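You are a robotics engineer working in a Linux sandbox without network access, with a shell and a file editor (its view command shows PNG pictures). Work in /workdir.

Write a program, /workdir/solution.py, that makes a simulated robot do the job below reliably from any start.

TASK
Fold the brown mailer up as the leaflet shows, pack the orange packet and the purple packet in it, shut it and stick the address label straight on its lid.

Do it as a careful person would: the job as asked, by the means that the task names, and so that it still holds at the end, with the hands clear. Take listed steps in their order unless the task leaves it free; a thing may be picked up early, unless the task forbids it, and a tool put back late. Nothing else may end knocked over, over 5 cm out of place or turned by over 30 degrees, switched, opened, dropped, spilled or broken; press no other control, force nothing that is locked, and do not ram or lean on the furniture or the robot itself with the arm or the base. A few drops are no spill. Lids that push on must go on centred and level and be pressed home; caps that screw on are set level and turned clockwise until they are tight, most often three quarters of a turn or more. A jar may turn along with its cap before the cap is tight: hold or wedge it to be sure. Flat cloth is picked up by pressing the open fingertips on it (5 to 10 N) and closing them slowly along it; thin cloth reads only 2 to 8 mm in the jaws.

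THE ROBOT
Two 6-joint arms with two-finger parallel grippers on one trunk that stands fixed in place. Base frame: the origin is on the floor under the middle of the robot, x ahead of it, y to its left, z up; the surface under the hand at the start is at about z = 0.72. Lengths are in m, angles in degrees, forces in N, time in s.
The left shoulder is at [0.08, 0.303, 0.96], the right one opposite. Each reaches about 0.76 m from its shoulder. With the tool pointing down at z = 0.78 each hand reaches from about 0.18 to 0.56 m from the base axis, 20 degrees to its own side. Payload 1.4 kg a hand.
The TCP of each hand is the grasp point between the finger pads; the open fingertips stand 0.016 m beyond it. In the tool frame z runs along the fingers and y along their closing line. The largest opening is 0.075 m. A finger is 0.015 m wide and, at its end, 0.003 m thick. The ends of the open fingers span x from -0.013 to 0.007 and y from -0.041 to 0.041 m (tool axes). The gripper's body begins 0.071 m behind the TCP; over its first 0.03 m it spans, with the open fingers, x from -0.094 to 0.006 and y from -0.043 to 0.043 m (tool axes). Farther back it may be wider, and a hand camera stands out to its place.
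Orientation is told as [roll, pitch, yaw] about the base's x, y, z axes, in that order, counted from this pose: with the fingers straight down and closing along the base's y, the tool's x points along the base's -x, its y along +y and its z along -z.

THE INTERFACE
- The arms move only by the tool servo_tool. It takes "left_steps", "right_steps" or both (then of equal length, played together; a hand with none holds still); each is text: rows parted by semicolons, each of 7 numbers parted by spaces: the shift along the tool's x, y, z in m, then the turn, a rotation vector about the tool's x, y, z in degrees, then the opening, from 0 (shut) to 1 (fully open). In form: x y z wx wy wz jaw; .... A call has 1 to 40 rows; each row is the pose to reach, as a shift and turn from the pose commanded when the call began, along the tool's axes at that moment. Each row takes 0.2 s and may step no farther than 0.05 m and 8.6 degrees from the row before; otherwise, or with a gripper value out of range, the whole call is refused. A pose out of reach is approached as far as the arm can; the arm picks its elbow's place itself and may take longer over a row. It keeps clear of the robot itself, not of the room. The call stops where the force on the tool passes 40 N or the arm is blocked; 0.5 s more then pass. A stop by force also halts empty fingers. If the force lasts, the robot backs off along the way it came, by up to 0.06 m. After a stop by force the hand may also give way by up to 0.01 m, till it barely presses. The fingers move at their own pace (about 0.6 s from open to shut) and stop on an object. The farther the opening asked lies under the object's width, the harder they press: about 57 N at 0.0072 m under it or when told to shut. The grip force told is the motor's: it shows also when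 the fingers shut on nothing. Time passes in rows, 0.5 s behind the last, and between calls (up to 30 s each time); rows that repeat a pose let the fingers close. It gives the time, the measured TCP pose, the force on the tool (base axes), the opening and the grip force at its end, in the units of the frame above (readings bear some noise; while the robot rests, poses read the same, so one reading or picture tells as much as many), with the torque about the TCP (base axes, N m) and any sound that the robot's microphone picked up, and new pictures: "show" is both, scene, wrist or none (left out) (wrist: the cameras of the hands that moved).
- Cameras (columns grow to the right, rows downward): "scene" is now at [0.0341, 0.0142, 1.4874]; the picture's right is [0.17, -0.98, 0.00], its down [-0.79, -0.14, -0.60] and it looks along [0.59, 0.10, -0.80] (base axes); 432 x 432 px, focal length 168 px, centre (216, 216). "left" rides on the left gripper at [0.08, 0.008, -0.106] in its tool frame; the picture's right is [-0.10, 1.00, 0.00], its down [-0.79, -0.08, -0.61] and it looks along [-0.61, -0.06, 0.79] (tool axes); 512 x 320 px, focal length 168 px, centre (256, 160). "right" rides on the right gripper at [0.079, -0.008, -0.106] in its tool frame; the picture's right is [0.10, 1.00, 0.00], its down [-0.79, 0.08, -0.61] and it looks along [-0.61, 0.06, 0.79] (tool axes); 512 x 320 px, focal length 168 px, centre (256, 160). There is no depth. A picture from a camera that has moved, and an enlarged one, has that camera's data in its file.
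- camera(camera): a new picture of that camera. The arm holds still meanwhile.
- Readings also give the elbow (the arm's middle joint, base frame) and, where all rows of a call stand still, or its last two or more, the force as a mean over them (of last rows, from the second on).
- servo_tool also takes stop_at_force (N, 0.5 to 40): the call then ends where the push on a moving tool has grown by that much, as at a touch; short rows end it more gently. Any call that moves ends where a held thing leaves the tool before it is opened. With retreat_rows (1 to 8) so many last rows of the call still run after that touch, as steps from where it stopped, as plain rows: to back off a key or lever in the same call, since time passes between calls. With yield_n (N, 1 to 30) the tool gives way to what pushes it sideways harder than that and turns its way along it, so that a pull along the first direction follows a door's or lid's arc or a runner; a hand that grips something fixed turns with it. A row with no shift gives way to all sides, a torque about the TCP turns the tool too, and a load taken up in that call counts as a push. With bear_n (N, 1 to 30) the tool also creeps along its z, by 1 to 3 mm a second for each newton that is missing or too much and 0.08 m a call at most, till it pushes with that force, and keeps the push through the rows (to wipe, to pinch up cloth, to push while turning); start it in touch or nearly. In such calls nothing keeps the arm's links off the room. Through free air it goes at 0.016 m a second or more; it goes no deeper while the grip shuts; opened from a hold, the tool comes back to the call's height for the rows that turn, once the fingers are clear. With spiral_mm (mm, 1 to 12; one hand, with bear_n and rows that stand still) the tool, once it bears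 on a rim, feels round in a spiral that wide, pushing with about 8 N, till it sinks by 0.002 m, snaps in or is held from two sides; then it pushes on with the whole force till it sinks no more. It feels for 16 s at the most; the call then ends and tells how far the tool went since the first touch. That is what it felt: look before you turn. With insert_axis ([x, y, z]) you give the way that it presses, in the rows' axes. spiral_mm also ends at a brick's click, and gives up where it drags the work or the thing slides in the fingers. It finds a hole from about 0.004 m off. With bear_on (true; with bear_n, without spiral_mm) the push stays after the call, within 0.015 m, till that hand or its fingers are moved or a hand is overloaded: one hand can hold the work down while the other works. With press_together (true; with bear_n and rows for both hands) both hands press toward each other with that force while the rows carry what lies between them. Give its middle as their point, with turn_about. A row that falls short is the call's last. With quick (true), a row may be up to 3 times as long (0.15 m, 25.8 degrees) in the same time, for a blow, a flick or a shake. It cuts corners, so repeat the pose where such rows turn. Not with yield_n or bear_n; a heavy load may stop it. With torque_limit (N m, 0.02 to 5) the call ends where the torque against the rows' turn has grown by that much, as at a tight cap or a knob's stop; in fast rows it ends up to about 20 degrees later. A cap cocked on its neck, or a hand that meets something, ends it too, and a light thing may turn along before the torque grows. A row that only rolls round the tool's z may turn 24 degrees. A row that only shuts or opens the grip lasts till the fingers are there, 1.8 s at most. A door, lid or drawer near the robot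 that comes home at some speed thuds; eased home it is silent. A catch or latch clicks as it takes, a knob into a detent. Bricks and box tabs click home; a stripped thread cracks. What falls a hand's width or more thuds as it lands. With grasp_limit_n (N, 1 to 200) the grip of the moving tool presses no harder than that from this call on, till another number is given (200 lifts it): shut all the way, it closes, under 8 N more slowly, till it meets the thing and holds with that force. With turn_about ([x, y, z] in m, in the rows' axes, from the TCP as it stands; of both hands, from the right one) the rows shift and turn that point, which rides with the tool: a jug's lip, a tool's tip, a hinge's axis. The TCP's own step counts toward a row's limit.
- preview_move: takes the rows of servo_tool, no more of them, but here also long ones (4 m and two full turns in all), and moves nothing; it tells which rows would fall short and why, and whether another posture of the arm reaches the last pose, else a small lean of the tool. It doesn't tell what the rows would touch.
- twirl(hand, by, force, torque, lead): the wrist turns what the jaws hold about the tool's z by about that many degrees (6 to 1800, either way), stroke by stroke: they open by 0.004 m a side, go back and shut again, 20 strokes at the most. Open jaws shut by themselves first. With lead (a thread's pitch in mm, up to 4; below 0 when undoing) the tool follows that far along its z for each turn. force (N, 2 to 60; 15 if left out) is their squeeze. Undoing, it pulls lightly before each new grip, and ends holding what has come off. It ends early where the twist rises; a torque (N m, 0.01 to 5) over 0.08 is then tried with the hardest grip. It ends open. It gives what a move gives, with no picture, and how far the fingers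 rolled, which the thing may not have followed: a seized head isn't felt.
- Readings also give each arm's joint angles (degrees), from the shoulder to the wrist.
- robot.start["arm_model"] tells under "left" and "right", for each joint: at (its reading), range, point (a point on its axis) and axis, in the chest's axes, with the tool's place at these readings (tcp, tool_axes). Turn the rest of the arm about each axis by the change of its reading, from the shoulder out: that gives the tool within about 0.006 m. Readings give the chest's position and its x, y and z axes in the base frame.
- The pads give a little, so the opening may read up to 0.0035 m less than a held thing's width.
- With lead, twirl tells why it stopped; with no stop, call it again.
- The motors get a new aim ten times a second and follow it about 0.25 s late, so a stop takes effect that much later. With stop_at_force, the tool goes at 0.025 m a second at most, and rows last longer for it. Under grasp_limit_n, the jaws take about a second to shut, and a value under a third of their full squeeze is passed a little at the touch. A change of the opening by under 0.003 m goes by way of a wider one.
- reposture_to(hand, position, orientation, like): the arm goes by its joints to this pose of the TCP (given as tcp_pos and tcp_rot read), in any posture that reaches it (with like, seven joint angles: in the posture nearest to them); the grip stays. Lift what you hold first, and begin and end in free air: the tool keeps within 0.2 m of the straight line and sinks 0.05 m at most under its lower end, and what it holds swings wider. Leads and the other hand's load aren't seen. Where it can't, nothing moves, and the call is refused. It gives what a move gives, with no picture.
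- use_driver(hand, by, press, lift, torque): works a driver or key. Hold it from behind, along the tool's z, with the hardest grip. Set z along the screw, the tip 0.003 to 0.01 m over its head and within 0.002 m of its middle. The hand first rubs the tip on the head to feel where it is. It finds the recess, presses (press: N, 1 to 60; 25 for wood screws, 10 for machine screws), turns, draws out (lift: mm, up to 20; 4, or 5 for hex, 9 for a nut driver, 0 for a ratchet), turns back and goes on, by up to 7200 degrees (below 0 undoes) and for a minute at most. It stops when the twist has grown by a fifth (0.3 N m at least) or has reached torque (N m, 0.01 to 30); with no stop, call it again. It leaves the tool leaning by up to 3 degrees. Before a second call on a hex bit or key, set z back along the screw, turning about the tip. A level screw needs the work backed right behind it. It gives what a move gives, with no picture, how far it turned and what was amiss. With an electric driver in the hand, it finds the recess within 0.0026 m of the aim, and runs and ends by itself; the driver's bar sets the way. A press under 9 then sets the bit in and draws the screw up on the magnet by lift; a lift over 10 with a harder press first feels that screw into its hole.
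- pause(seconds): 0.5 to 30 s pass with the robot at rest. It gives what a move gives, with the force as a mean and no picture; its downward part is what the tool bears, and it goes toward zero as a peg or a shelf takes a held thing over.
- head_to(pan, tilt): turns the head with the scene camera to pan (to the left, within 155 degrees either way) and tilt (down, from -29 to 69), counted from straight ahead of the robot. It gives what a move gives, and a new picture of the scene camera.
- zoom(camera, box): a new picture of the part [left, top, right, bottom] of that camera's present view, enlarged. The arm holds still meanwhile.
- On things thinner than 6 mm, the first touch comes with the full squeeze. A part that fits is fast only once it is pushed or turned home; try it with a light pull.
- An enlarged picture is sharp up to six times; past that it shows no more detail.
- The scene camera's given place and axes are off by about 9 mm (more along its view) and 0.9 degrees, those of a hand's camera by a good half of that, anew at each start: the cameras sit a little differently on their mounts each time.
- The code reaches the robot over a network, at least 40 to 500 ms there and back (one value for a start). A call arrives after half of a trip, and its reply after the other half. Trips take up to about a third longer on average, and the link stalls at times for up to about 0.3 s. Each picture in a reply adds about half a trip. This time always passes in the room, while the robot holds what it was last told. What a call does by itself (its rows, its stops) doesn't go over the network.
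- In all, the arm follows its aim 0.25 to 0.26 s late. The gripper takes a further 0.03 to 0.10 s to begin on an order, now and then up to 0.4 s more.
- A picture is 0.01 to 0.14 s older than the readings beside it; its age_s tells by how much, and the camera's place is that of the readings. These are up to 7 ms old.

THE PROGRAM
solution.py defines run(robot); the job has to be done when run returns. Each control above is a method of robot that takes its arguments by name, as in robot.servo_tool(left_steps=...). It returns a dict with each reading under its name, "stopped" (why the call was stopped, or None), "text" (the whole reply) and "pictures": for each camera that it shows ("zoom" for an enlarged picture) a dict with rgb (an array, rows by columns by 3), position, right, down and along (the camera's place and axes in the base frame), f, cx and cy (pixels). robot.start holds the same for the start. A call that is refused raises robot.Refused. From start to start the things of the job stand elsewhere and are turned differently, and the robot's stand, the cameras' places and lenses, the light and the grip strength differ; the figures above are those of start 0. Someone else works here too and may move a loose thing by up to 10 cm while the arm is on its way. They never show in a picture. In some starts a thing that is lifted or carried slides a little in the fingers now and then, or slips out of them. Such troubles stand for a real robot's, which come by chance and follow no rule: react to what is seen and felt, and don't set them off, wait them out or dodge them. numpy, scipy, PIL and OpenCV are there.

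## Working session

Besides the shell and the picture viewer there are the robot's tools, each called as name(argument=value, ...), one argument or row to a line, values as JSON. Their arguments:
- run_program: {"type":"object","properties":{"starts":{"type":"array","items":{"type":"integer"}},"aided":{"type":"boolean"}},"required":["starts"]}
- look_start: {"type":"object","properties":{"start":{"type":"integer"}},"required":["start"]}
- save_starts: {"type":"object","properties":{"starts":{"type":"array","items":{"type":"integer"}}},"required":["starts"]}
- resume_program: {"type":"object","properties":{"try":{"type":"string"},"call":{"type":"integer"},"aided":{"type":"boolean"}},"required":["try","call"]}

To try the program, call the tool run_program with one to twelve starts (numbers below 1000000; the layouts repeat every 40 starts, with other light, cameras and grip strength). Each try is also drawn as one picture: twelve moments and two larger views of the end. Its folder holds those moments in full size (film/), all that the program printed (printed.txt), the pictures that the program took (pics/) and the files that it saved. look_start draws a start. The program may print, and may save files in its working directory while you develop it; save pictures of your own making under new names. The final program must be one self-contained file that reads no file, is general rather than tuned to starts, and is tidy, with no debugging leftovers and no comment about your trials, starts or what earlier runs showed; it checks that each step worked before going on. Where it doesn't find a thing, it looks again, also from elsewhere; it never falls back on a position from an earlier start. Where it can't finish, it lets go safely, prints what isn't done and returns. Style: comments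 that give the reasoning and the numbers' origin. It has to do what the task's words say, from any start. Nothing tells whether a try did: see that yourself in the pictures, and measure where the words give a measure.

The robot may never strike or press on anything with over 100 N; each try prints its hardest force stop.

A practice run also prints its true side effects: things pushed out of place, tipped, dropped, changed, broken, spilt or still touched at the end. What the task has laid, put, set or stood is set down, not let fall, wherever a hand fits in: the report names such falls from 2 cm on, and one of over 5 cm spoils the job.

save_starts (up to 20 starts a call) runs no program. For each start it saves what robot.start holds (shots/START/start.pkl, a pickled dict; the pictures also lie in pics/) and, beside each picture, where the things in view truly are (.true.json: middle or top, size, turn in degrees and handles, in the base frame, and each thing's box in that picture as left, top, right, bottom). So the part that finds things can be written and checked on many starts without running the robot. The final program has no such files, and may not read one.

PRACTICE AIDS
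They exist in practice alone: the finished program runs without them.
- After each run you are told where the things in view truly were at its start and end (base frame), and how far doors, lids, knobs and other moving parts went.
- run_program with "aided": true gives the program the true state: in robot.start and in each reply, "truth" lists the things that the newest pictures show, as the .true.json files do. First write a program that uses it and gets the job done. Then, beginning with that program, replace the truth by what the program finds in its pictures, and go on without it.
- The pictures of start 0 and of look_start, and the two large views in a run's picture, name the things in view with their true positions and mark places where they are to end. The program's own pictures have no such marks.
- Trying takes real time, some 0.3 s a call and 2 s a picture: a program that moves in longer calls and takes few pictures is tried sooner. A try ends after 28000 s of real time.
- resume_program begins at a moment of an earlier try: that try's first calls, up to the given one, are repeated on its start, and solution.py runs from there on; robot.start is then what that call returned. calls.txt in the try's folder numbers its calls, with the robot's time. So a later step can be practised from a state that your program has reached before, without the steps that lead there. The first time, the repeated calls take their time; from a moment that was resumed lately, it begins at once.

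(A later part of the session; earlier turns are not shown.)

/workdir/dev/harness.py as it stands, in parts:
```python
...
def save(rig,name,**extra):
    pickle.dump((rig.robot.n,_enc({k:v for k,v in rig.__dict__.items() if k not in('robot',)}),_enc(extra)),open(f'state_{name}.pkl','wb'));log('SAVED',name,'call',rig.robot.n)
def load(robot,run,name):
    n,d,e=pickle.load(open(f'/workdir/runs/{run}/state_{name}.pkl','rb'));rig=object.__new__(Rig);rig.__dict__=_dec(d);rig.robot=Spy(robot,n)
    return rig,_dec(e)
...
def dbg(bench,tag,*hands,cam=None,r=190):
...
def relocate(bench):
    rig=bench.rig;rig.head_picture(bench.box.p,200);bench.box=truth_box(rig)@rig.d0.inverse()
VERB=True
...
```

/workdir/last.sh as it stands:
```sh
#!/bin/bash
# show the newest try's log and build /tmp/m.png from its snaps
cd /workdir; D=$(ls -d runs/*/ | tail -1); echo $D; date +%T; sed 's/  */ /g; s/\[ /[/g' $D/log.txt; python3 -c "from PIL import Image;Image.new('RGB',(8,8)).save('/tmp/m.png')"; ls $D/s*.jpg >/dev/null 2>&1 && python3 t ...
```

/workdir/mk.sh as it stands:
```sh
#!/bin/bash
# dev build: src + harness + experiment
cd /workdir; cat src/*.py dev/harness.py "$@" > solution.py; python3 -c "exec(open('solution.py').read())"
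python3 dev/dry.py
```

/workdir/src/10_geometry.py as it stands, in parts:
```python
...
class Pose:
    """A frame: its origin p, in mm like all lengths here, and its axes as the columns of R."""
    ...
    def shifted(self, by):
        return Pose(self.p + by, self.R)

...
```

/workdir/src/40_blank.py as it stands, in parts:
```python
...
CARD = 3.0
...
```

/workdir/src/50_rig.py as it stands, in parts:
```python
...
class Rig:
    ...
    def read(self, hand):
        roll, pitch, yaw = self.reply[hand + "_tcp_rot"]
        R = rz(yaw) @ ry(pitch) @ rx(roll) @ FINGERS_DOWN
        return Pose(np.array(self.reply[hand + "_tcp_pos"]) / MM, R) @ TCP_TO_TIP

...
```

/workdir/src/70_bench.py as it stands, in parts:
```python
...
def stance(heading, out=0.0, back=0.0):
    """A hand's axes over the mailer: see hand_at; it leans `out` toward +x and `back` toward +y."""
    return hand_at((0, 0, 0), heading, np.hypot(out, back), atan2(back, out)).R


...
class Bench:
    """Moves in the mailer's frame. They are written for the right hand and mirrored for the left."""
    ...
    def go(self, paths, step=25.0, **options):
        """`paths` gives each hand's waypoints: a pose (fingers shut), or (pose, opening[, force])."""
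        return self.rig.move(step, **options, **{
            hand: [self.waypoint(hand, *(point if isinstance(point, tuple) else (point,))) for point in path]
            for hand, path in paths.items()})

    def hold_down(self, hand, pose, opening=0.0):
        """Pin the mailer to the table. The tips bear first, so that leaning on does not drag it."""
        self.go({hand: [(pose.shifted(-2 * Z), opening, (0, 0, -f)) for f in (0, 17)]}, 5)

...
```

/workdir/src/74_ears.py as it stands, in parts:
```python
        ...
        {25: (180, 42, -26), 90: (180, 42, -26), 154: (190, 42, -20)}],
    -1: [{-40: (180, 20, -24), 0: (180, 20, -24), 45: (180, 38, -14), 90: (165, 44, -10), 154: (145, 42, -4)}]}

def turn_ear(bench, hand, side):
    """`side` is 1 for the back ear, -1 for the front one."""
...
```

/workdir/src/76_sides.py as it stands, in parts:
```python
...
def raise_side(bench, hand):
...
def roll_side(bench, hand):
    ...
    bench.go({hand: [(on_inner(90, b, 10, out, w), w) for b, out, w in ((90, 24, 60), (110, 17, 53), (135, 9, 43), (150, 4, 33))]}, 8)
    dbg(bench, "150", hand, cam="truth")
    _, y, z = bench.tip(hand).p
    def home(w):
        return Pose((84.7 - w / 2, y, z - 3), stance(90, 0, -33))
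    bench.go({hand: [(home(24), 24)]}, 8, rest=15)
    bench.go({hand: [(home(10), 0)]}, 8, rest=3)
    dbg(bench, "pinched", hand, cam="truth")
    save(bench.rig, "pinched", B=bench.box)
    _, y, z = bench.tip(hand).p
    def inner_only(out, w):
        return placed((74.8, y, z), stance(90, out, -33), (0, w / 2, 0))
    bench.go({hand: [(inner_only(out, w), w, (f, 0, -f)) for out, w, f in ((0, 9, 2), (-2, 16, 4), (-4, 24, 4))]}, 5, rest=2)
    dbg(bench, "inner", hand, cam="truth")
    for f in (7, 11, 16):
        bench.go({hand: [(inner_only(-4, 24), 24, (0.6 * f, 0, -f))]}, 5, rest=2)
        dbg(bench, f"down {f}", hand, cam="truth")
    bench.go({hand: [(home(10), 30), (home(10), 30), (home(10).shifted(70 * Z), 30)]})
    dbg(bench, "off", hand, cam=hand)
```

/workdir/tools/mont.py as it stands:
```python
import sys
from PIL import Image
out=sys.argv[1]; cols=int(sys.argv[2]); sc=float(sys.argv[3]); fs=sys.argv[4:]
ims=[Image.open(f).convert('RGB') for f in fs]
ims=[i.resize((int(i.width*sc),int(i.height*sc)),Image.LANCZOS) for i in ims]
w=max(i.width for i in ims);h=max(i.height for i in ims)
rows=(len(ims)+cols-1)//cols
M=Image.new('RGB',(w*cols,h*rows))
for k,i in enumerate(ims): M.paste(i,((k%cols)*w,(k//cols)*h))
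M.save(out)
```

resume_program(
  try="070_start1",
  call=195,
  aided=true,
)

```text
start 1: the program ran to its end; ended at 477 s after 19 calls; force stops 0; side effects: ord mailer is still touched; picture: runs/074_start1/film.png
truly, at the start (base frame, m): brown mailer middle [0.414, -0.024, 0.721], turned -91.0 degrees; orange packet middle [0.505, 0.259, 0.728], turned 54.0 degrees; brown mailer inside top [0.418, -0.024, 0.723], turned -91.0 degrees; purple packet middle [0.601, 0.2, 0.728], turned 85.0 degrees; address label middle [0.459, -0.368, 0.795], turned -84.0 degrees; brown mailer right front ear middle [0.333, -0.125, 0.721], turned to -0.0 degrees (shut 90.0, open 0.0); pin cap middle [0.38, 0.535, 0.738], turned -47.0 degrees; brown mailer right wall top middle [0.412, -0.166, 0.721], turned to 0.0 degrees (shut 90.0, open 0.0); brown mailer right outer wall middle [0.412, -0.135, 0.721], turned to -0.0 degrees (shut 90.0, open 0.0); brown mailer right inner wall middle [0.411, -0.196, 0.721], turned to 0.0 degrees (shut 90.0, open 0.0); brown mailer front wall middle [0.334, -0.023, 0.721], turned to 0.0 degrees (shut 90.0, open 0.0); wooden hub middle [0.39, 0.615, 0.746], turned -118.0 degrees; axle cap middle [0.445, 0.534, 0.742], turned 81.0 degrees; brown mailer right back ear middle [0.491, -0.128, 0.721], turned to 0.0 degrees (shut 90.0, open 0.0); bobbin cradle middle [0.465, 0.58, 0.73], turned -90.0 degrees; brown mailer back wall middle [0.494, -0.025, 0.721], turned to -0.0 degrees (shut 90.0, open 0.0)
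truly, at the end (base frame, m): brown mailer middle [0.369, -0.016, 0.721], turned -81.0 degrees; brown mailer inside top [0.373, -0.016, 0.723], turned -81.0 degrees; purple packet middle [0.601, 0.2, 0.728], turned 85.0 degrees; address label middle [0.459, -0.368, 0.795], turned -84.0 degrees; brown mailer right wall top middle [0.382, -0.096, 0.777], turned to 82.6 degrees (shut 90.0, open 0.0); brown mailer left outer wall middle [0.352, 0.093, 0.722], turned to 0.3 degrees (shut 90.0, open 0.0); brown mailer right lid wing middle [0.437, -0.099, 0.828], turned to 7.0 degrees (shut 90.0, open 0.0); brown mailer left back ear middle [0.415, 0.093, 0.747], turned to -19.3 degrees (shut 90.0, open 0.0); brown mailer right inner wall middle [0.381, -0.092, 0.75], turned to 96.6 degrees (shut 90.0, open 0.0); brown mailer left front ear middle [0.295, 0.075, 0.747], turned to -14.5 degrees (shut 90.0, open 0.0); brown mailer right outer wall middle [0.383, -0.099, 0.749], turned to 89.5 degrees (shut 90.0, open 0.0); brown mailer right front ear middle [0.352, -0.1, 0.748], turned to 89.4 degrees (shut 90.0, open 0.0); brown mailer back wall middle [0.423, -0.008, 0.749], turned to 86.0 degrees (shut 90.0, open 0.0); brown mailer front wall middle [0.317, -0.025, 0.749], turned to 88.7 degrees (shut 90.0, open 0.0); brown mailer left wall top middle [0.347, 0.124, 0.722], turned to -0.8 degrees (shut 90.0, open 0.0); brown mailer right back ear middle [0.413, -0.091, 0.749], turned to 89.4 degrees (shut 90.0, open 0.0)
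truly, parts that move: brown mailer right front ear turns from 90 (shut) to 0 (open) degrees: -0 at the start, -0 to 90.6 on the way, 89.4 at the end; brown mailer right wall top turns from 90 (shut) to 0 (open) degrees: 0 at the start, 0 to 98.4 on the way, 82.6 at the end; brown mailer right outer wall turns from 90 (shut) to 0 (open) degrees: -0 at the start, -0 to 90.4 on the way, 89.5 at the end; brown mailer right inner wall turns from 90 (shut) to 0 (open) degrees: 0 at the start, 0 to 105.7 on the way, 96.6 at the end; brown mailer front wall turns from 90 (shut) to 0 (open) degrees: 0 at the start, 0 to 89.3 on the way, 88.7 at the end; brown mailer right back ear turns from 90 (shut) to 0 (open) degrees: 0 at the start, 0 to 90 on the way, 89.4 at the end; brown mailer back wall turns from 90 (shut) to 0 (open) degrees: -0 at the start, -0 to 90.8 on the way, 86 at the end; brown mailer left outer wall turns from 90 (shut) to 0 (open) degrees: 0.2 at the start, 0.2 to 0.3 on the way, 0.3 at the end
```

```bash
cd /workdir && ./last.sh 3 0.8
```

```text
runs/074_start1/
20:48:46
#198 t454 over d[1 1 0] B=85 F=89 Lbe=-19 Lfe=-15 Rbe=90 Rfe=91 Ri=8 Ro=90 Rt=71 Rw=7 |r [64.8 -6.7 55.3] e[0 1 3] F[0 -1 4] w73.5
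#200 t456 150 d[1 1 0] Ri=44 Rt=98 |r [69.7 -3.3 26.4] e[-1 8 6] F[2 -3 5] w30.6
#203 t462 pinched d[1 1 0] Rfe=90 Ri=106 Rt=75 |r [81.2 -2.6 24.3] e[2 1 1] F[-2 4 0] w8.8
SAVED pinched call 203
 ! 204 heard: click, click
#205 t466 inner d[1 1 0] Ri=98 Rt=82 |r [91.6 -9.1 20.3] e[-13 7 2] F[0 -1 1] w24.5
#207 t468 down 7 d[1 1 0] |r [92.1 -9.9 19. ] e[-15 12 5] F[-5 2 1] w24.5
#209 t470 down 11 d[2 1 0] |r [93.7 -12.7 16.1] e[-25 21 7] F[-4 0 4] w25.0
#211 t473 down 16 d[2 1 0] |r [95.4 -15. 12.9] e[-37 33 8] F[-8 2 5] w24.8
#213 t476 off d[2 1 0] Ri=97 |r [79.8 -2.4 89.6] e[0 0 -2] F[0 2 -3] w29.6
SAVED side call 214
```

```bash
cd /workdir; python3 - <<'E'
s=open('/workdir/src/76_sides.py').read()
s=s.replace('    save(bench.rig, "pinched", B=bench.box)\n','').replace('for f in (7, 11, 16):','for f in (7, 11):')
open('/workdir/src/76_sides.py','w').write(s)
E
cat > dev/e2.py <<'E'
def main(robot):
    global VERB;VERB=False
    rig,e=load(robot,'074_start1','side');bench=Bench(rig,e['B'])
    old=Pose((45,8,CARD),stance(180,35,-12));held=Pose((24,10,CARD),stance(180,33,-15))
    bench.go({'right':[Pose((130,-20,110),stance(130,30,-20))]})
    bench.go({'left':[old,old.shifted(70*Z),Pose((160,-20,100),stance(130,30,-10))]})
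    bench.go({'right':[held.shifted(90*Z),held.shifted(10*Z)]});bench.hold_down('right',held);relocate(bench)
    turn_ear(bench,'left',1);turn_ear(bench,'left',-1)
    save(rig,'held',B=bench.box)
    raise_side(bench,'left')
    save(rig,'raised',B=bench.box)
    roll_side(bench,'left')
    bench.go({'left':[Pose((130,-20,110),stance(130,30,-20))]})
    bench.go({'right':[held,held.shifted(90*Z),Pose((130,-20,110),stance(130,30,-20))]})
    relocate(bench);dbg(bench,'',cam='scene');save(rig,'box',B=bench.box)
E
./mk.sh dev/e2.py
```

```text
{'hands': (12, 'finger', 'finger', 12)} turn_ear:bench.go({hand: [on_ear(a, 3 if a < 60 else 2) for a in range(first + 
{'hands': (7, 'finger', 'finger', 0)} follow:self.go({hand: [(pose, opening, force + extra)]}, 10)
{'hands': (9, 'w5', 'w5', 10)} raise_side:bench.go({hand: [(on_edge(o, b).shifted(level), 0, -f * X) for o, b, f
{'hands': (10, 'finger', 'finger', 4)} roll_side:bench.go({hand: [(on_inner(90, b, 10, out, w), w) for b, out, w in ((9
dry done
```

```bash
cd /workdir && sed -i 's/held=Pose((24,10,CARD),stance(180,33,-15))/held=Pose((18,10,CARD),stance(180,38,-15))/' dev/e2.py; sed -i 's/154: (145, 42, -4)/154: (145, 46, -4)/' src/74_ears.py; ./mk.sh dev/e2.py
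```

```text
{'hands': (10, 'finger', 'finger', 0)} follow:self.go({hand: [(pose, opening, force + extra)]}, 10)
dry done
```

resume_program(
  try="074_start1",
  call=214,
  aided=true,
)

```text
start 1: the program ran to its end; ended at 587 s after 41 calls; force stops 1, the hardest at 43 N; side effects: ord mailer is still touched; ord mailer left inner is still touched; ord mailer flap is still touched; picture: runs/075_start1/film.png
truly, at the start (base frame, m): brown mailer middle [0.414, -0.024, 0.721], turned -91.0 degrees; orange packet middle [0.505, 0.259, 0.728], turned 54.0 degrees; brown mailer inside top [0.418, -0.024, 0.723], turned -91.0 degrees; purple packet middle [0.601, 0.2, 0.728], turned 85.0 degrees; address label middle [0.459, -0.368, 0.795], turned -84.0 degrees; brown mailer right front ear middle [0.333, -0.125, 0.721], turned to -0.0 degrees (shut 90.0, open 0.0); pin cap middle [0.38, 0.535, 0.738], turned -47.0 degrees; brown mailer right wall top middle [0.412, -0.166, 0.721], turned to 0.0 degrees (shut 90.0, open 0.0); brown mailer right outer wall middle [0.412, -0.135, 0.721], turned to -0.0 degrees (shut 90.0, open 0.0); brown mailer right inner wall middle [0.411, -0.196, 0.721], turned to 0.0 degrees (shut 90.0, open 0.0); brown mailer front wall middle [0.334, -0.023, 0.721], turned to 0.0 degrees (shut 90.0, open 0.0); wooden hub middle [0.39, 0.615, 0.746], turned -118.0 degrees; axle cap middle [0.445, 0.534, 0.742], turned 81.0 degrees; brown mailer right back ear middle [0.491, -0.128, 0.721], turned to 0.0 degrees (shut 90.0, open 0.0); bobbin cradle middle [0.465, 0.58, 0.73], turned -90.0 degrees; brown mailer back wall middle [0.494, -0.025, 0.721], turned to -0.0 degrees (shut 90.0, open 0.0)
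truly, at the end (base frame, m): brown mailer middle [0.376, -0.013, 0.731], turned -80.0 degrees; orange packet middle [0.505, 0.259, 0.728], turned 54.0 degrees; brown mailer inside top [0.38, -0.012, 0.732], turned -80.0 degrees; purple packet middle [0.601, 0.2, 0.728], turned 85.0 degrees; brown mailer left inner wall middle [0.359, 0.083, 0.823], turned to 4.4 degrees (shut 90.0, open 0.0); brown mailer left wall top middle [0.358, 0.091, 0.794], turned to 34.8 degrees (shut 90.0, open 0.0); brown mailer right inner wall middle [0.39, -0.091, 0.751], turned to 96.6 degrees (shut 90.0, open 0.0); brown mailer back wall middle [0.431, -0.006, 0.758], turned to 83.7 degrees (shut 90.0, open 0.0); brown mailer right outer wall middle [0.391, -0.097, 0.749], turned to 89.5 degrees (shut 90.0, open 0.0); brown mailer front wall middle [0.324, -0.025, 0.758], turned to 88.6 degrees (shut 90.0, open 0.0); brown mailer right wall top middle [0.391, -0.097, 0.777], turned to 82.6 degrees (shut 90.0, open 0.0); brown mailer left lid wing middle [0.43, 0.076, 0.846], turned to -18.0 degrees (shut 90.0, open 0.0); brown mailer left outer wall middle [0.36, 0.08, 0.766], turned to 58.9 degrees (shut 90.0, open 0.0); brown mailer left back ear middle [0.395, 0.069, 0.769], turned to 88.3 degrees (shut 90.0, open 0.0); brown mailer left front ear middle [0.333, 0.056, 0.767], turned to 91.9 degrees (shut 90.0, open 0.0); brown mailer lid middle [0.44, -0.014, 0.836], turned to 1.8 degrees (shut 90.0, open 0.0)
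truly, parts that move: brown mailer right front ear turns from 90 (shut) to 0 (open) degrees: -0 at the start, -0 to 90.6 on the way, 89.4 at the end; brown mailer right wall top turns from 90 (shut) to 0 (open) degrees: 0 at the start, 0 to 98.4 on the way, 82.6 at the end; brown mailer right outer wall turns from 90 (shut) to 0 (open) degrees: -0 at the start, -0 to 90.4 on the way, 89.5 at the end; brown mailer right inner wall turns from 90 (shut) to 0 (open) degrees: 0 at the start, 0 to 105.7 on the way, 96.6 at the end; brown mailer front wall turns from 90 (shut) to 0 (open) degrees: 0 at the start, 0 to 89.3 on the way, 88.6 at the end; brown mailer right back ear turns from 90 (shut) to 0 (open) degrees: 0 at the start, 0 to 90 on the way, 89.4 at the end; brown mailer back wall turns from 90 (shut) to 0 (open) degrees: -0 at the start, -0 to 90.8 on the way, 83.7 at the end; brown mailer left outer wall turns from 90 (shut) to 0 (open) degrees: 0.2 at the start, 0 to 58.9 on the way, 58.9 at the end
```

```bash
cd /workdir && ./last.sh 3 1
```

```text
runs/075_start1/
20:52:13
#224 t501 most d[-0 -0 0] B=86 F=89 Lbe=105 Lfe=-14 Rbe=89 Rfe=89 Ri=97 Ro=90 Rt=83 |l [71.4 16.6 20.1] e[1 -3 0] F[1 0 3]
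#231 t523 most d[-1 0 0] Lbe=151 Lw=-13 |l [49.3 34. 16.8] e[1 -1 0] F[0 0 2]
#233 t526 off d[-1 0 0] |l [152.9 24.6 64.9] e[0 1 0] F[-2 3 -4]
#238 t544 most d[-1 1 0] Lbe=88 Lfe=154 Lid=4 |l [50.3 -34.9 15.3] e[1 4 0] F[1 1 1]
#240 t548 off d[-1 1 0] Lfe=92 |l [152.6 -23.4 65.2] e[0 1 1] F[-3 2 -3]
SAVED held call 240
#245 t562 stroke d[-1 1 0] B=84 Li=-2 Lt=2 |l [148.5 2.1 56.9] e[1 -3 1] F[4 -2 2]
#250 t574 stroke d[-2 1 1] Li=15 Lo=3 Lt=58 |l [157.8 1.5 61.3] e[10 -3 5] F[6 -3 2]
#254 t582 gripped d[-2 1 1] Lo=7 Lt=69 |l [141.1 7.3 41.9] e[1 0 0] F[-2 1 1] w1.8
 ! 255 stopped in row 20 (right hand): the force on the tool passed its limit at 43 N (the readings are from after the stop); the commanded pose is now the measured one
EXC AssertionError() [('main', "raise_side(bench,'left')"), ('raise_side', 'bench.go({hand: [(gripping(o, 90 - 0.88 * o), 0, 3 * np.arra'), ('go', 'return self.rig.move(step, **options, **{'), ('move', 'stopped = self.send({hand: path[first:first + 40] for hand, ')]
```

View /tmp/m.png

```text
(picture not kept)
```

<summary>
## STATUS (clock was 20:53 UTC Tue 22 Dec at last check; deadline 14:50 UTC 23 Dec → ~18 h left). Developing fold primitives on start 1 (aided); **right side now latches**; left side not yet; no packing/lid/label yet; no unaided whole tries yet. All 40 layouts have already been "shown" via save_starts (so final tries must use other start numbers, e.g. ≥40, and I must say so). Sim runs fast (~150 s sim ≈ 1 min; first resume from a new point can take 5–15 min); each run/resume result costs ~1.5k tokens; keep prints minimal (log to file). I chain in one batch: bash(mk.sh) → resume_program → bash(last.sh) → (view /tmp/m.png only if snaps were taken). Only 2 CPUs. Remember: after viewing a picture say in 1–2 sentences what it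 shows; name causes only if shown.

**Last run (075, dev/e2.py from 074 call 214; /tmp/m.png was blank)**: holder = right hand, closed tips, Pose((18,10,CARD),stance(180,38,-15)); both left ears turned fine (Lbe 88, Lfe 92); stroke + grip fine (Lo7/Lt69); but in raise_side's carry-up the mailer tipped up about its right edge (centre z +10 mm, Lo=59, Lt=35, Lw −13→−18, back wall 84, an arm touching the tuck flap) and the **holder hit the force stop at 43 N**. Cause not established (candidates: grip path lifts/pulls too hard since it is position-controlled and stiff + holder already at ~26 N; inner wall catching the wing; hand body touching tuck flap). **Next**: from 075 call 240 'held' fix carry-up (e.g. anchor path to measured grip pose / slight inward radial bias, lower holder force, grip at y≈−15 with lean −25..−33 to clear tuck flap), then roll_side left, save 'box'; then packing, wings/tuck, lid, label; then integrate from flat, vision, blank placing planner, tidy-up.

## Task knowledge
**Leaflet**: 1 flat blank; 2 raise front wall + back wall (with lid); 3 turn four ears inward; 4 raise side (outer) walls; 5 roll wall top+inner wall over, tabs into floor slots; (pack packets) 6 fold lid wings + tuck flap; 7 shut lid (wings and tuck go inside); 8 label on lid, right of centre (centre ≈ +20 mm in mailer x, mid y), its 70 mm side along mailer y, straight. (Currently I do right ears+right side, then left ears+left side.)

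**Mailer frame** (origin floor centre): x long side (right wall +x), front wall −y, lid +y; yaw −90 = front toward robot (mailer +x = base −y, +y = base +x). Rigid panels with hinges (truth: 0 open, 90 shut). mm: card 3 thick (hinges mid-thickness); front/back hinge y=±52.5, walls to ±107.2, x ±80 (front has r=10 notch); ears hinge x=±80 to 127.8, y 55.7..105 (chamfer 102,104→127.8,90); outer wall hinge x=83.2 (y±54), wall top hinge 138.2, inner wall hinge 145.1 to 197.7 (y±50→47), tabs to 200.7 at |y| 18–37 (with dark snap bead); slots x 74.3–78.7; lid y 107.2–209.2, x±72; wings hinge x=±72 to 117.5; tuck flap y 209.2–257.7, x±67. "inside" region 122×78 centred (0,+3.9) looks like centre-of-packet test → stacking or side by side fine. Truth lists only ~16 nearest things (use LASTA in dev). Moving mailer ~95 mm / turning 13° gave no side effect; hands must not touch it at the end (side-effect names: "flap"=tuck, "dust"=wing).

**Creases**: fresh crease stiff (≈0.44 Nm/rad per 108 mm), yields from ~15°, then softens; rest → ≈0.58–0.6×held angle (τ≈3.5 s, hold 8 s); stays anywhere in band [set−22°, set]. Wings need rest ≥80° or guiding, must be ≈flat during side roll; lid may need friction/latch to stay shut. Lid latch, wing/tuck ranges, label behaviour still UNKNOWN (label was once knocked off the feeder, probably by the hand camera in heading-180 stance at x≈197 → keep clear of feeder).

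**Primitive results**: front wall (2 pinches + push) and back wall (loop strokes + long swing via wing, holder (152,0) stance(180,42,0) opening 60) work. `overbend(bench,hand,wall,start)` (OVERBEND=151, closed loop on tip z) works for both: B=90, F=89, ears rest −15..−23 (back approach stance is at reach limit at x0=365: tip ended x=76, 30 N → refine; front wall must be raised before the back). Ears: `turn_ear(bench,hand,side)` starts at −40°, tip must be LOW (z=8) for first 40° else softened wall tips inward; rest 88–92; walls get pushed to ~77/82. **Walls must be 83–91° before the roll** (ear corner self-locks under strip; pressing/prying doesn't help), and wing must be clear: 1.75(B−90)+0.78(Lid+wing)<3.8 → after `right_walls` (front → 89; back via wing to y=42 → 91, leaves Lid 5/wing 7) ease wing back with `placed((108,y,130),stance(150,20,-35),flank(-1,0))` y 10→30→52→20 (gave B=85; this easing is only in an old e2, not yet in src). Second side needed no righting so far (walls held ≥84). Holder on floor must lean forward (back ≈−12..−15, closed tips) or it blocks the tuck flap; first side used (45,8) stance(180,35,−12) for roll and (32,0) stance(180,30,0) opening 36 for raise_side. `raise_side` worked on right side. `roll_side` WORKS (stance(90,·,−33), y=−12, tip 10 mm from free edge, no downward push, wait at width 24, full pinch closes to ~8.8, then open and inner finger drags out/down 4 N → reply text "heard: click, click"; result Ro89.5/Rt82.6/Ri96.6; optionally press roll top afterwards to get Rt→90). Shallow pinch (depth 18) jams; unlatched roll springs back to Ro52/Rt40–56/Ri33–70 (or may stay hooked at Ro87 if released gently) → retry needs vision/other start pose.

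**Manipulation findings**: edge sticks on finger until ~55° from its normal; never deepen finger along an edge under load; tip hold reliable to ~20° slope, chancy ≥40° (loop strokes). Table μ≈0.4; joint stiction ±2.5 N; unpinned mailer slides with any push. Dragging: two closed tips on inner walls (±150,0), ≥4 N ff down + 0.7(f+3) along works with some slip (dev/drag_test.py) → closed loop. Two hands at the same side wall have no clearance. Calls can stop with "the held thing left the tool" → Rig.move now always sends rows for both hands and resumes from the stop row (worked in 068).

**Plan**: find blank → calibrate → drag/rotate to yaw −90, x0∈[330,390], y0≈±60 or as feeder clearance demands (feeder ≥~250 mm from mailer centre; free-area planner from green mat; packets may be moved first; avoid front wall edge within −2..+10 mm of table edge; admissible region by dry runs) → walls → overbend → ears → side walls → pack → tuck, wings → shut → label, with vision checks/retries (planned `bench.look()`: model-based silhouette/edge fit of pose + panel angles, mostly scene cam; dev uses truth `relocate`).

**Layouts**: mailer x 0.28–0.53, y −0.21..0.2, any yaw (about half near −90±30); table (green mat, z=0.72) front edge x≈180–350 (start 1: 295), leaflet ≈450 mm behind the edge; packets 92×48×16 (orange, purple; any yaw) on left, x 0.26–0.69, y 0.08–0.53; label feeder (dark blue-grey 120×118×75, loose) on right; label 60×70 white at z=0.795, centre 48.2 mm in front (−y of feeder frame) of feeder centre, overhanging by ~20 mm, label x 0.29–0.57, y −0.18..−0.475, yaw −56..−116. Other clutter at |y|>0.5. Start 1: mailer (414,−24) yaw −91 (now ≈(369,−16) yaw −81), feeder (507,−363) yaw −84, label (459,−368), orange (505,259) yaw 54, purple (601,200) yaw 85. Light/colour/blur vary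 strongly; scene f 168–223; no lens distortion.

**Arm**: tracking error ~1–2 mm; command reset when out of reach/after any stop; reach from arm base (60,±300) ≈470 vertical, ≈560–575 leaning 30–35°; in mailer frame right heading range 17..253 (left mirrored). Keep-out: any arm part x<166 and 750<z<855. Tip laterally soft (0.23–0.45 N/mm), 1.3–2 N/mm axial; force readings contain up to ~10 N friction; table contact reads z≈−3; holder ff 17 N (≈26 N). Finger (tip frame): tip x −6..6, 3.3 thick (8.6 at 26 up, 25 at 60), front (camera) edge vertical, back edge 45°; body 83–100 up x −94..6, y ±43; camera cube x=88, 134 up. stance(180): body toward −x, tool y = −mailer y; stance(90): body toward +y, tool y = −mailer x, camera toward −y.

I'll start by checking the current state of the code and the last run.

```bash
cd /workdir && ls && ls src dev && cat mk.sh last.sh && cat src/70_bench.py src/76_sides.py && cat dev/e2.py
```

```text
dev
last.sh
mk.sh
pics
runs
shots
solution.py
src
start0
tools
dev:
base0.py
cardmodel.py
design.py
drag_test.py
dry.py
e1.py
e2.py
e3.py
fit0.py
handmodel.py
harness.py
lib.py

src:
10_geometry.py
20_kinematics.py
30_vision.py
40_blank.py
45_panels.py
50_rig.py
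60_calibrate.py
70_bench.py
72_walls.py
74_ears.py
76_sides.py
#!/bin/bash
# dev build: src + harness + experiment
cd /workdir; cat src/*.py dev/harness.py "$@" > solution.py; python3 -c "exec(open('solution.py').read())"
python3 dev/dry.py
#!/bin/bash
# show the newest try's log and build /tmp/m.png from its snaps
cd /workdir; D=$(ls -d runs/*/ | tail -1); echo $D; date +%T; sed 's/  */ /g; s/\[ /[/g' $D/log.txt; python3 -c "from PIL import Image;Image.new('RGB',(8,8)).save('/tmp/m.png')"; ls $D/s*.jpg >/dev/null 2>&1 && python3 tools/mont.py /tmp/m.png ${1:-4} ${2:-0.8} $D/s*.jpg
# --------------------------------------------------------------- the bench

def stance(heading, out=0.0, back=0.0):
    """A hand's axes over the mailer: see hand_at; it leans `out` toward +x and `back` toward +y."""
    return hand_at((0, 0, 0), heading, np.hypot(out, back), atan2(back, out)).R


def placed(point, axes, spot=(0, 0, 0)):
    """The hand pose with these axes that brings `spot`, in the tips' frame, to `point`."""
    return Pose(point - axes @ spot, axes)


def flank(side, depth):
    """A spot on the outer face of a shut finger, which is 3.3 mm thick and tapers by 1 in 5."""
    return np.array([0, side * (3.3 + 0.2 * depth), -depth])


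def front_edge(depth):
    return np.array([6.0, 0, -depth])


class Bench:
    """Moves in the mailer's frame. They are written for the right hand and mirrored for the left."""

    def __init__(self, rig, box):
        self.rig, self.box = rig, box

    @staticmethod
    def mirrored(hand, pose):
        flip = -SIDE[hand]
        return Pose(pose.p * (flip, 1, 1), np.diag([flip, 1, 1]) @ pose.R @ np.diag([1, flip, 1]))

    def tip(self, hand):
        return self.mirrored(hand, self.box.inverse() @ self.rig.tip(hand))

    def waypoint(self, hand, pose, opening=0.0, force=(0, 0, 0)):
        force = self.box.R @ (np.array(force) * (-SIDE[hand], 1, 1))
        return pushing(hand, self.box @ self.mirrored(hand, pose), force), opening

    def go(self, paths, step=25.0, **options):
        """`paths` gives each hand's waypoints: a pose (fingers shut), or (pose, opening[, force])."""
        return self.rig.move(step, **options, **{
            hand: [self.waypoint(hand, *(point if isinstance(point, tuple) else (point,))) for point in path]
            for hand, path in paths.items()})

    def hold_down(self, hand, pose, opening=0.0):
        """Pin the mailer to the table. The tips bear first, so that leaning on does not drag it."""
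        self.go({hand: [(pose.shifted(-2 * Z), opening, (0, 0, -f)) for f in (0, 17)]}, 5)

    def feel_edge(self, hand, pose, force, opening=0.0):
        """Feel for the table, then along it for the edge expected at `pose`; returns how far off they are."""
        way = unit(force)
        self.go({hand: [(pose.shifted(z * Z - 7 * way), opening) for z in (6, -8)]}, 5)
        level = (self.tip(hand).p - pose.p) * Z
        self.go({hand: [(pose.shifted(level - 7 * way), opening), (pose.shifted(level + 3 * way), opening, force),
                        (pose.shifted(level + 3 * way), opening, force - 7 * Z)]}, 6)
        return level + way * ((self.tip(hand).p - pose.p) @ way)

    def follow(self, hand, path, most=5.0):
        """Go through (pose, opening, force) waypoints one by one. Where the tips lag, because the
        card resists more than `force`, lean on harder, by up to `most` N."""
        axes, extra = self.box.R * (-SIDE[hand], 1, 1), np.zeros(3)
        for pose, opening, force in path:
            for _ in range(3):
                self.go({hand: [(pose, opening, force + extra)]}, 10)
                lag = pose.p - self.tip(hand).p
                # The added 1 mm per N keeps the stiff direction, along the hand, from taking all the force.
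                extra += np.linalg.solve(axes.T @ give(hand, self.rig.tip(hand)) @ axes + np.eye(3), lag)
                extra *= min(1, most / (np.linalg.norm(extra) + 1e-9))
                if VERB: log("    lag", lag.round(), "F", (force + extra).round(1))
                if np.linalg.norm(lag) < 4:
                    break


# -------------------------------------------------------------- side walls

def side_panel(outer, bend):
    """The inner wall's pose; `bend` is that of the two creases at the wall's top together."""
    top = min(0.8 * bend, 80)
    return folded("inner", {"outer": outer, "top": top, "inner": bend - top})


def raise_side(bench, hand):
    def on_edge(outer, bend, clear=0.0):
        axes = stance(90, np.interp(outer + bend, (0, 50), (-3, -32)), -20)
        return placed(side_panel(outer, bend) @ (197.7 + clear, 0, 0), axes, flank(1, 0))

    def astride(bend, depth, opening, clear=0.0):
        """The outer finger's pad on the free edge, `depth` up from its tip."""
        return placed(side_panel(0, bend) @ (197.7 + clear, 0, 0), stance(90, 0, -20), (0, -opening / 2, -depth)), opening

    for _ in range(5):
        bench.go({hand: [on_edge(0, 0, 9).shifted(z * Z) for z in (50, 12)]})
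        level = bench.feel_edge(hand, on_edge(0, 0), -5 * X)
        bench.go({hand: [(on_edge(o, b).shifted(level), 0, -f * X) for o, b, f in (
            (0, 0, 5.5), (3, 10, 5.5), (6, 20, 5.5), (8, 30, 7), (8, 45, 7), (8, 58, 5))]}, 10, rest=10)
        dbg(bench, "stroke", hand, cam="truth")
        if DRY or np.linalg.norm(bench.rig.tip(hand).p - bench.rig.aim(hand).p) > 5:
            break
    bench.go({hand: [on_edge(8, 58, 15), astride(40, 0, 50, 25), astride(18, 14, 70, 10)]})
    bench.go({hand: [(*astride(b, 14, w), -2 * X) for b, w in ((18, 66), (32, 60), (46, 50), (60, 40), (75, 26))]
              + [astride(90, 20, 10)]}, 8)

    def gripping(outer, bend):
        return placed(side_panel(outer, bend) @ (197.7, 0, CARD / 2), stance(90, 90 - outer - bend, -20), (0, 0, -20))

    bench.go({hand: [gripping(0, 90)]}, rest=3)
    dbg(bench, "gripped", hand, cam="truth")
    assert DRY or LASTA.get("Rt", 0) + LASTA.get("Ri", 0) > 60
    bench.go({hand: [(gripping(o, 90 - 0.88 * o), 0, 3 * np.array((-sin(o), 0, cos(o)))) for o in range(15, 91, 15)]}, 8, rest=15)
    dbg(bench, "up", hand, cam="truth")
    end = gripping(45, 45)
    bench.go({hand: [gripping(68, 32), end, (end, 20), (end, 20), (end.shifted(35 * Z), 20)]}, 12)
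    dbg(bench, "let go", hand, cam="truth")


def roll_side(bench, hand):
    def on_inner(outer, bend, depth, out=0.0, opening=0.0):
        """The inner finger's tip on the inner wall's outer face, `depth` from its free edge."""
        side = np.interp(outer + bend, (150, 210), (3.3, 0))
        return placed(side_panel(outer, bend) @ (197.7 - depth, -12, 0), stance(90, out, -33), (0, opening / 2 + side, 0))

    start = on_inner(45, 45, 10, 12).shifted(25 * X)
    bench.go({hand: [start.shifted(35 * Z), start]})
    bench.go({hand: [(on_inner(o, b, 10, out, w), w, (-2, 0, 0)) for o, b, out, w in (
        (45, 45, 12, 0), (70, 54, 12, 25), (85, 66, 18, 58), (90, 84, 24, 74))]}, 12)
    dbg(bench, "over", hand, cam="truth")
    bench.go({hand: [(on_inner(90, b, 10, out, w), w) for b, out, w in ((90, 24, 60), (110, 17, 53), (135, 9, 43), (150, 4, 33))]}, 8)
    dbg(bench, "150", hand, cam="truth")
    _, y, z = bench.tip(hand).p
    def home(w):
        return Pose((84.7 - w / 2, y, z - 3), stance(90, 0, -33))
    bench.go({hand: [(home(24), 24)]}, 8, rest=15)
    bench.go({hand: [(home(10), 0)]}, 8, rest=3)
    dbg(bench, "pinched", hand, cam="truth")
    _, y, z = bench.tip(hand).p
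    def inner_only(out, w):
        return placed((74.8, y, z), stance(90, out, -33), (0, w / 2, 0))
    bench.go({hand: [(inner_only(out, w), w, (f, 0, -f)) for out, w, f in ((0, 9, 2), (-2, 16, 4), (-4, 24, 4))]}, 5, rest=2)
    dbg(bench, "inner", hand, cam="truth")
    for f in (7, 11):
        bench.go({hand: [(inner_only(-4, 24), 24, (0.6 * f, 0, -f))]}, 5, rest=2)
        dbg(bench, f"down {f}", hand, cam="truth")
    bench.go({hand: [(home(10), 30), (home(10), 30), (home(10).shifted(70 * Z), 30)]})
    dbg(bench, "off", hand, cam=hand)


def main(robot):
    global VERB;VERB=False
    rig,e=load(robot,'074_start1','side');bench=Bench(rig,e['B'])
    old=Pose((45,8,CARD),stance(180,35,-12));held=Pose((18,10,CARD),stance(180,38,-15))
    bench.go({'right':[Pose((130,-20,110),stance(130,30,-20))]})
    bench.go({'left':[old,old.shifted(70*Z),Pose((160,-20,100),stance(130,30,-10))]})
    bench.go({'right':[held.shifted(90*Z),held.shifted(10*Z)]});bench.hold_down('right',held);relocate(bench)
    turn_ear(bench,'left',1);turn_ear(bench,'left',-1)
    save(rig,'held',B=bench.box)
    raise_side(bench,'left')
    save(rig,'raised',B=bench.box)
    roll_side(bench,'left')
    bench.go({'left':[Pose((130,-20,110),stance(130,30,-20))]})
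    bench.go({'right':[held,held.shifted(90*Z),Pose((130,-20,110),stance(130,30,-20))]})
    relocate(bench);dbg(bench,'',cam='scene');save(rig,'box',B=bench.box)
```

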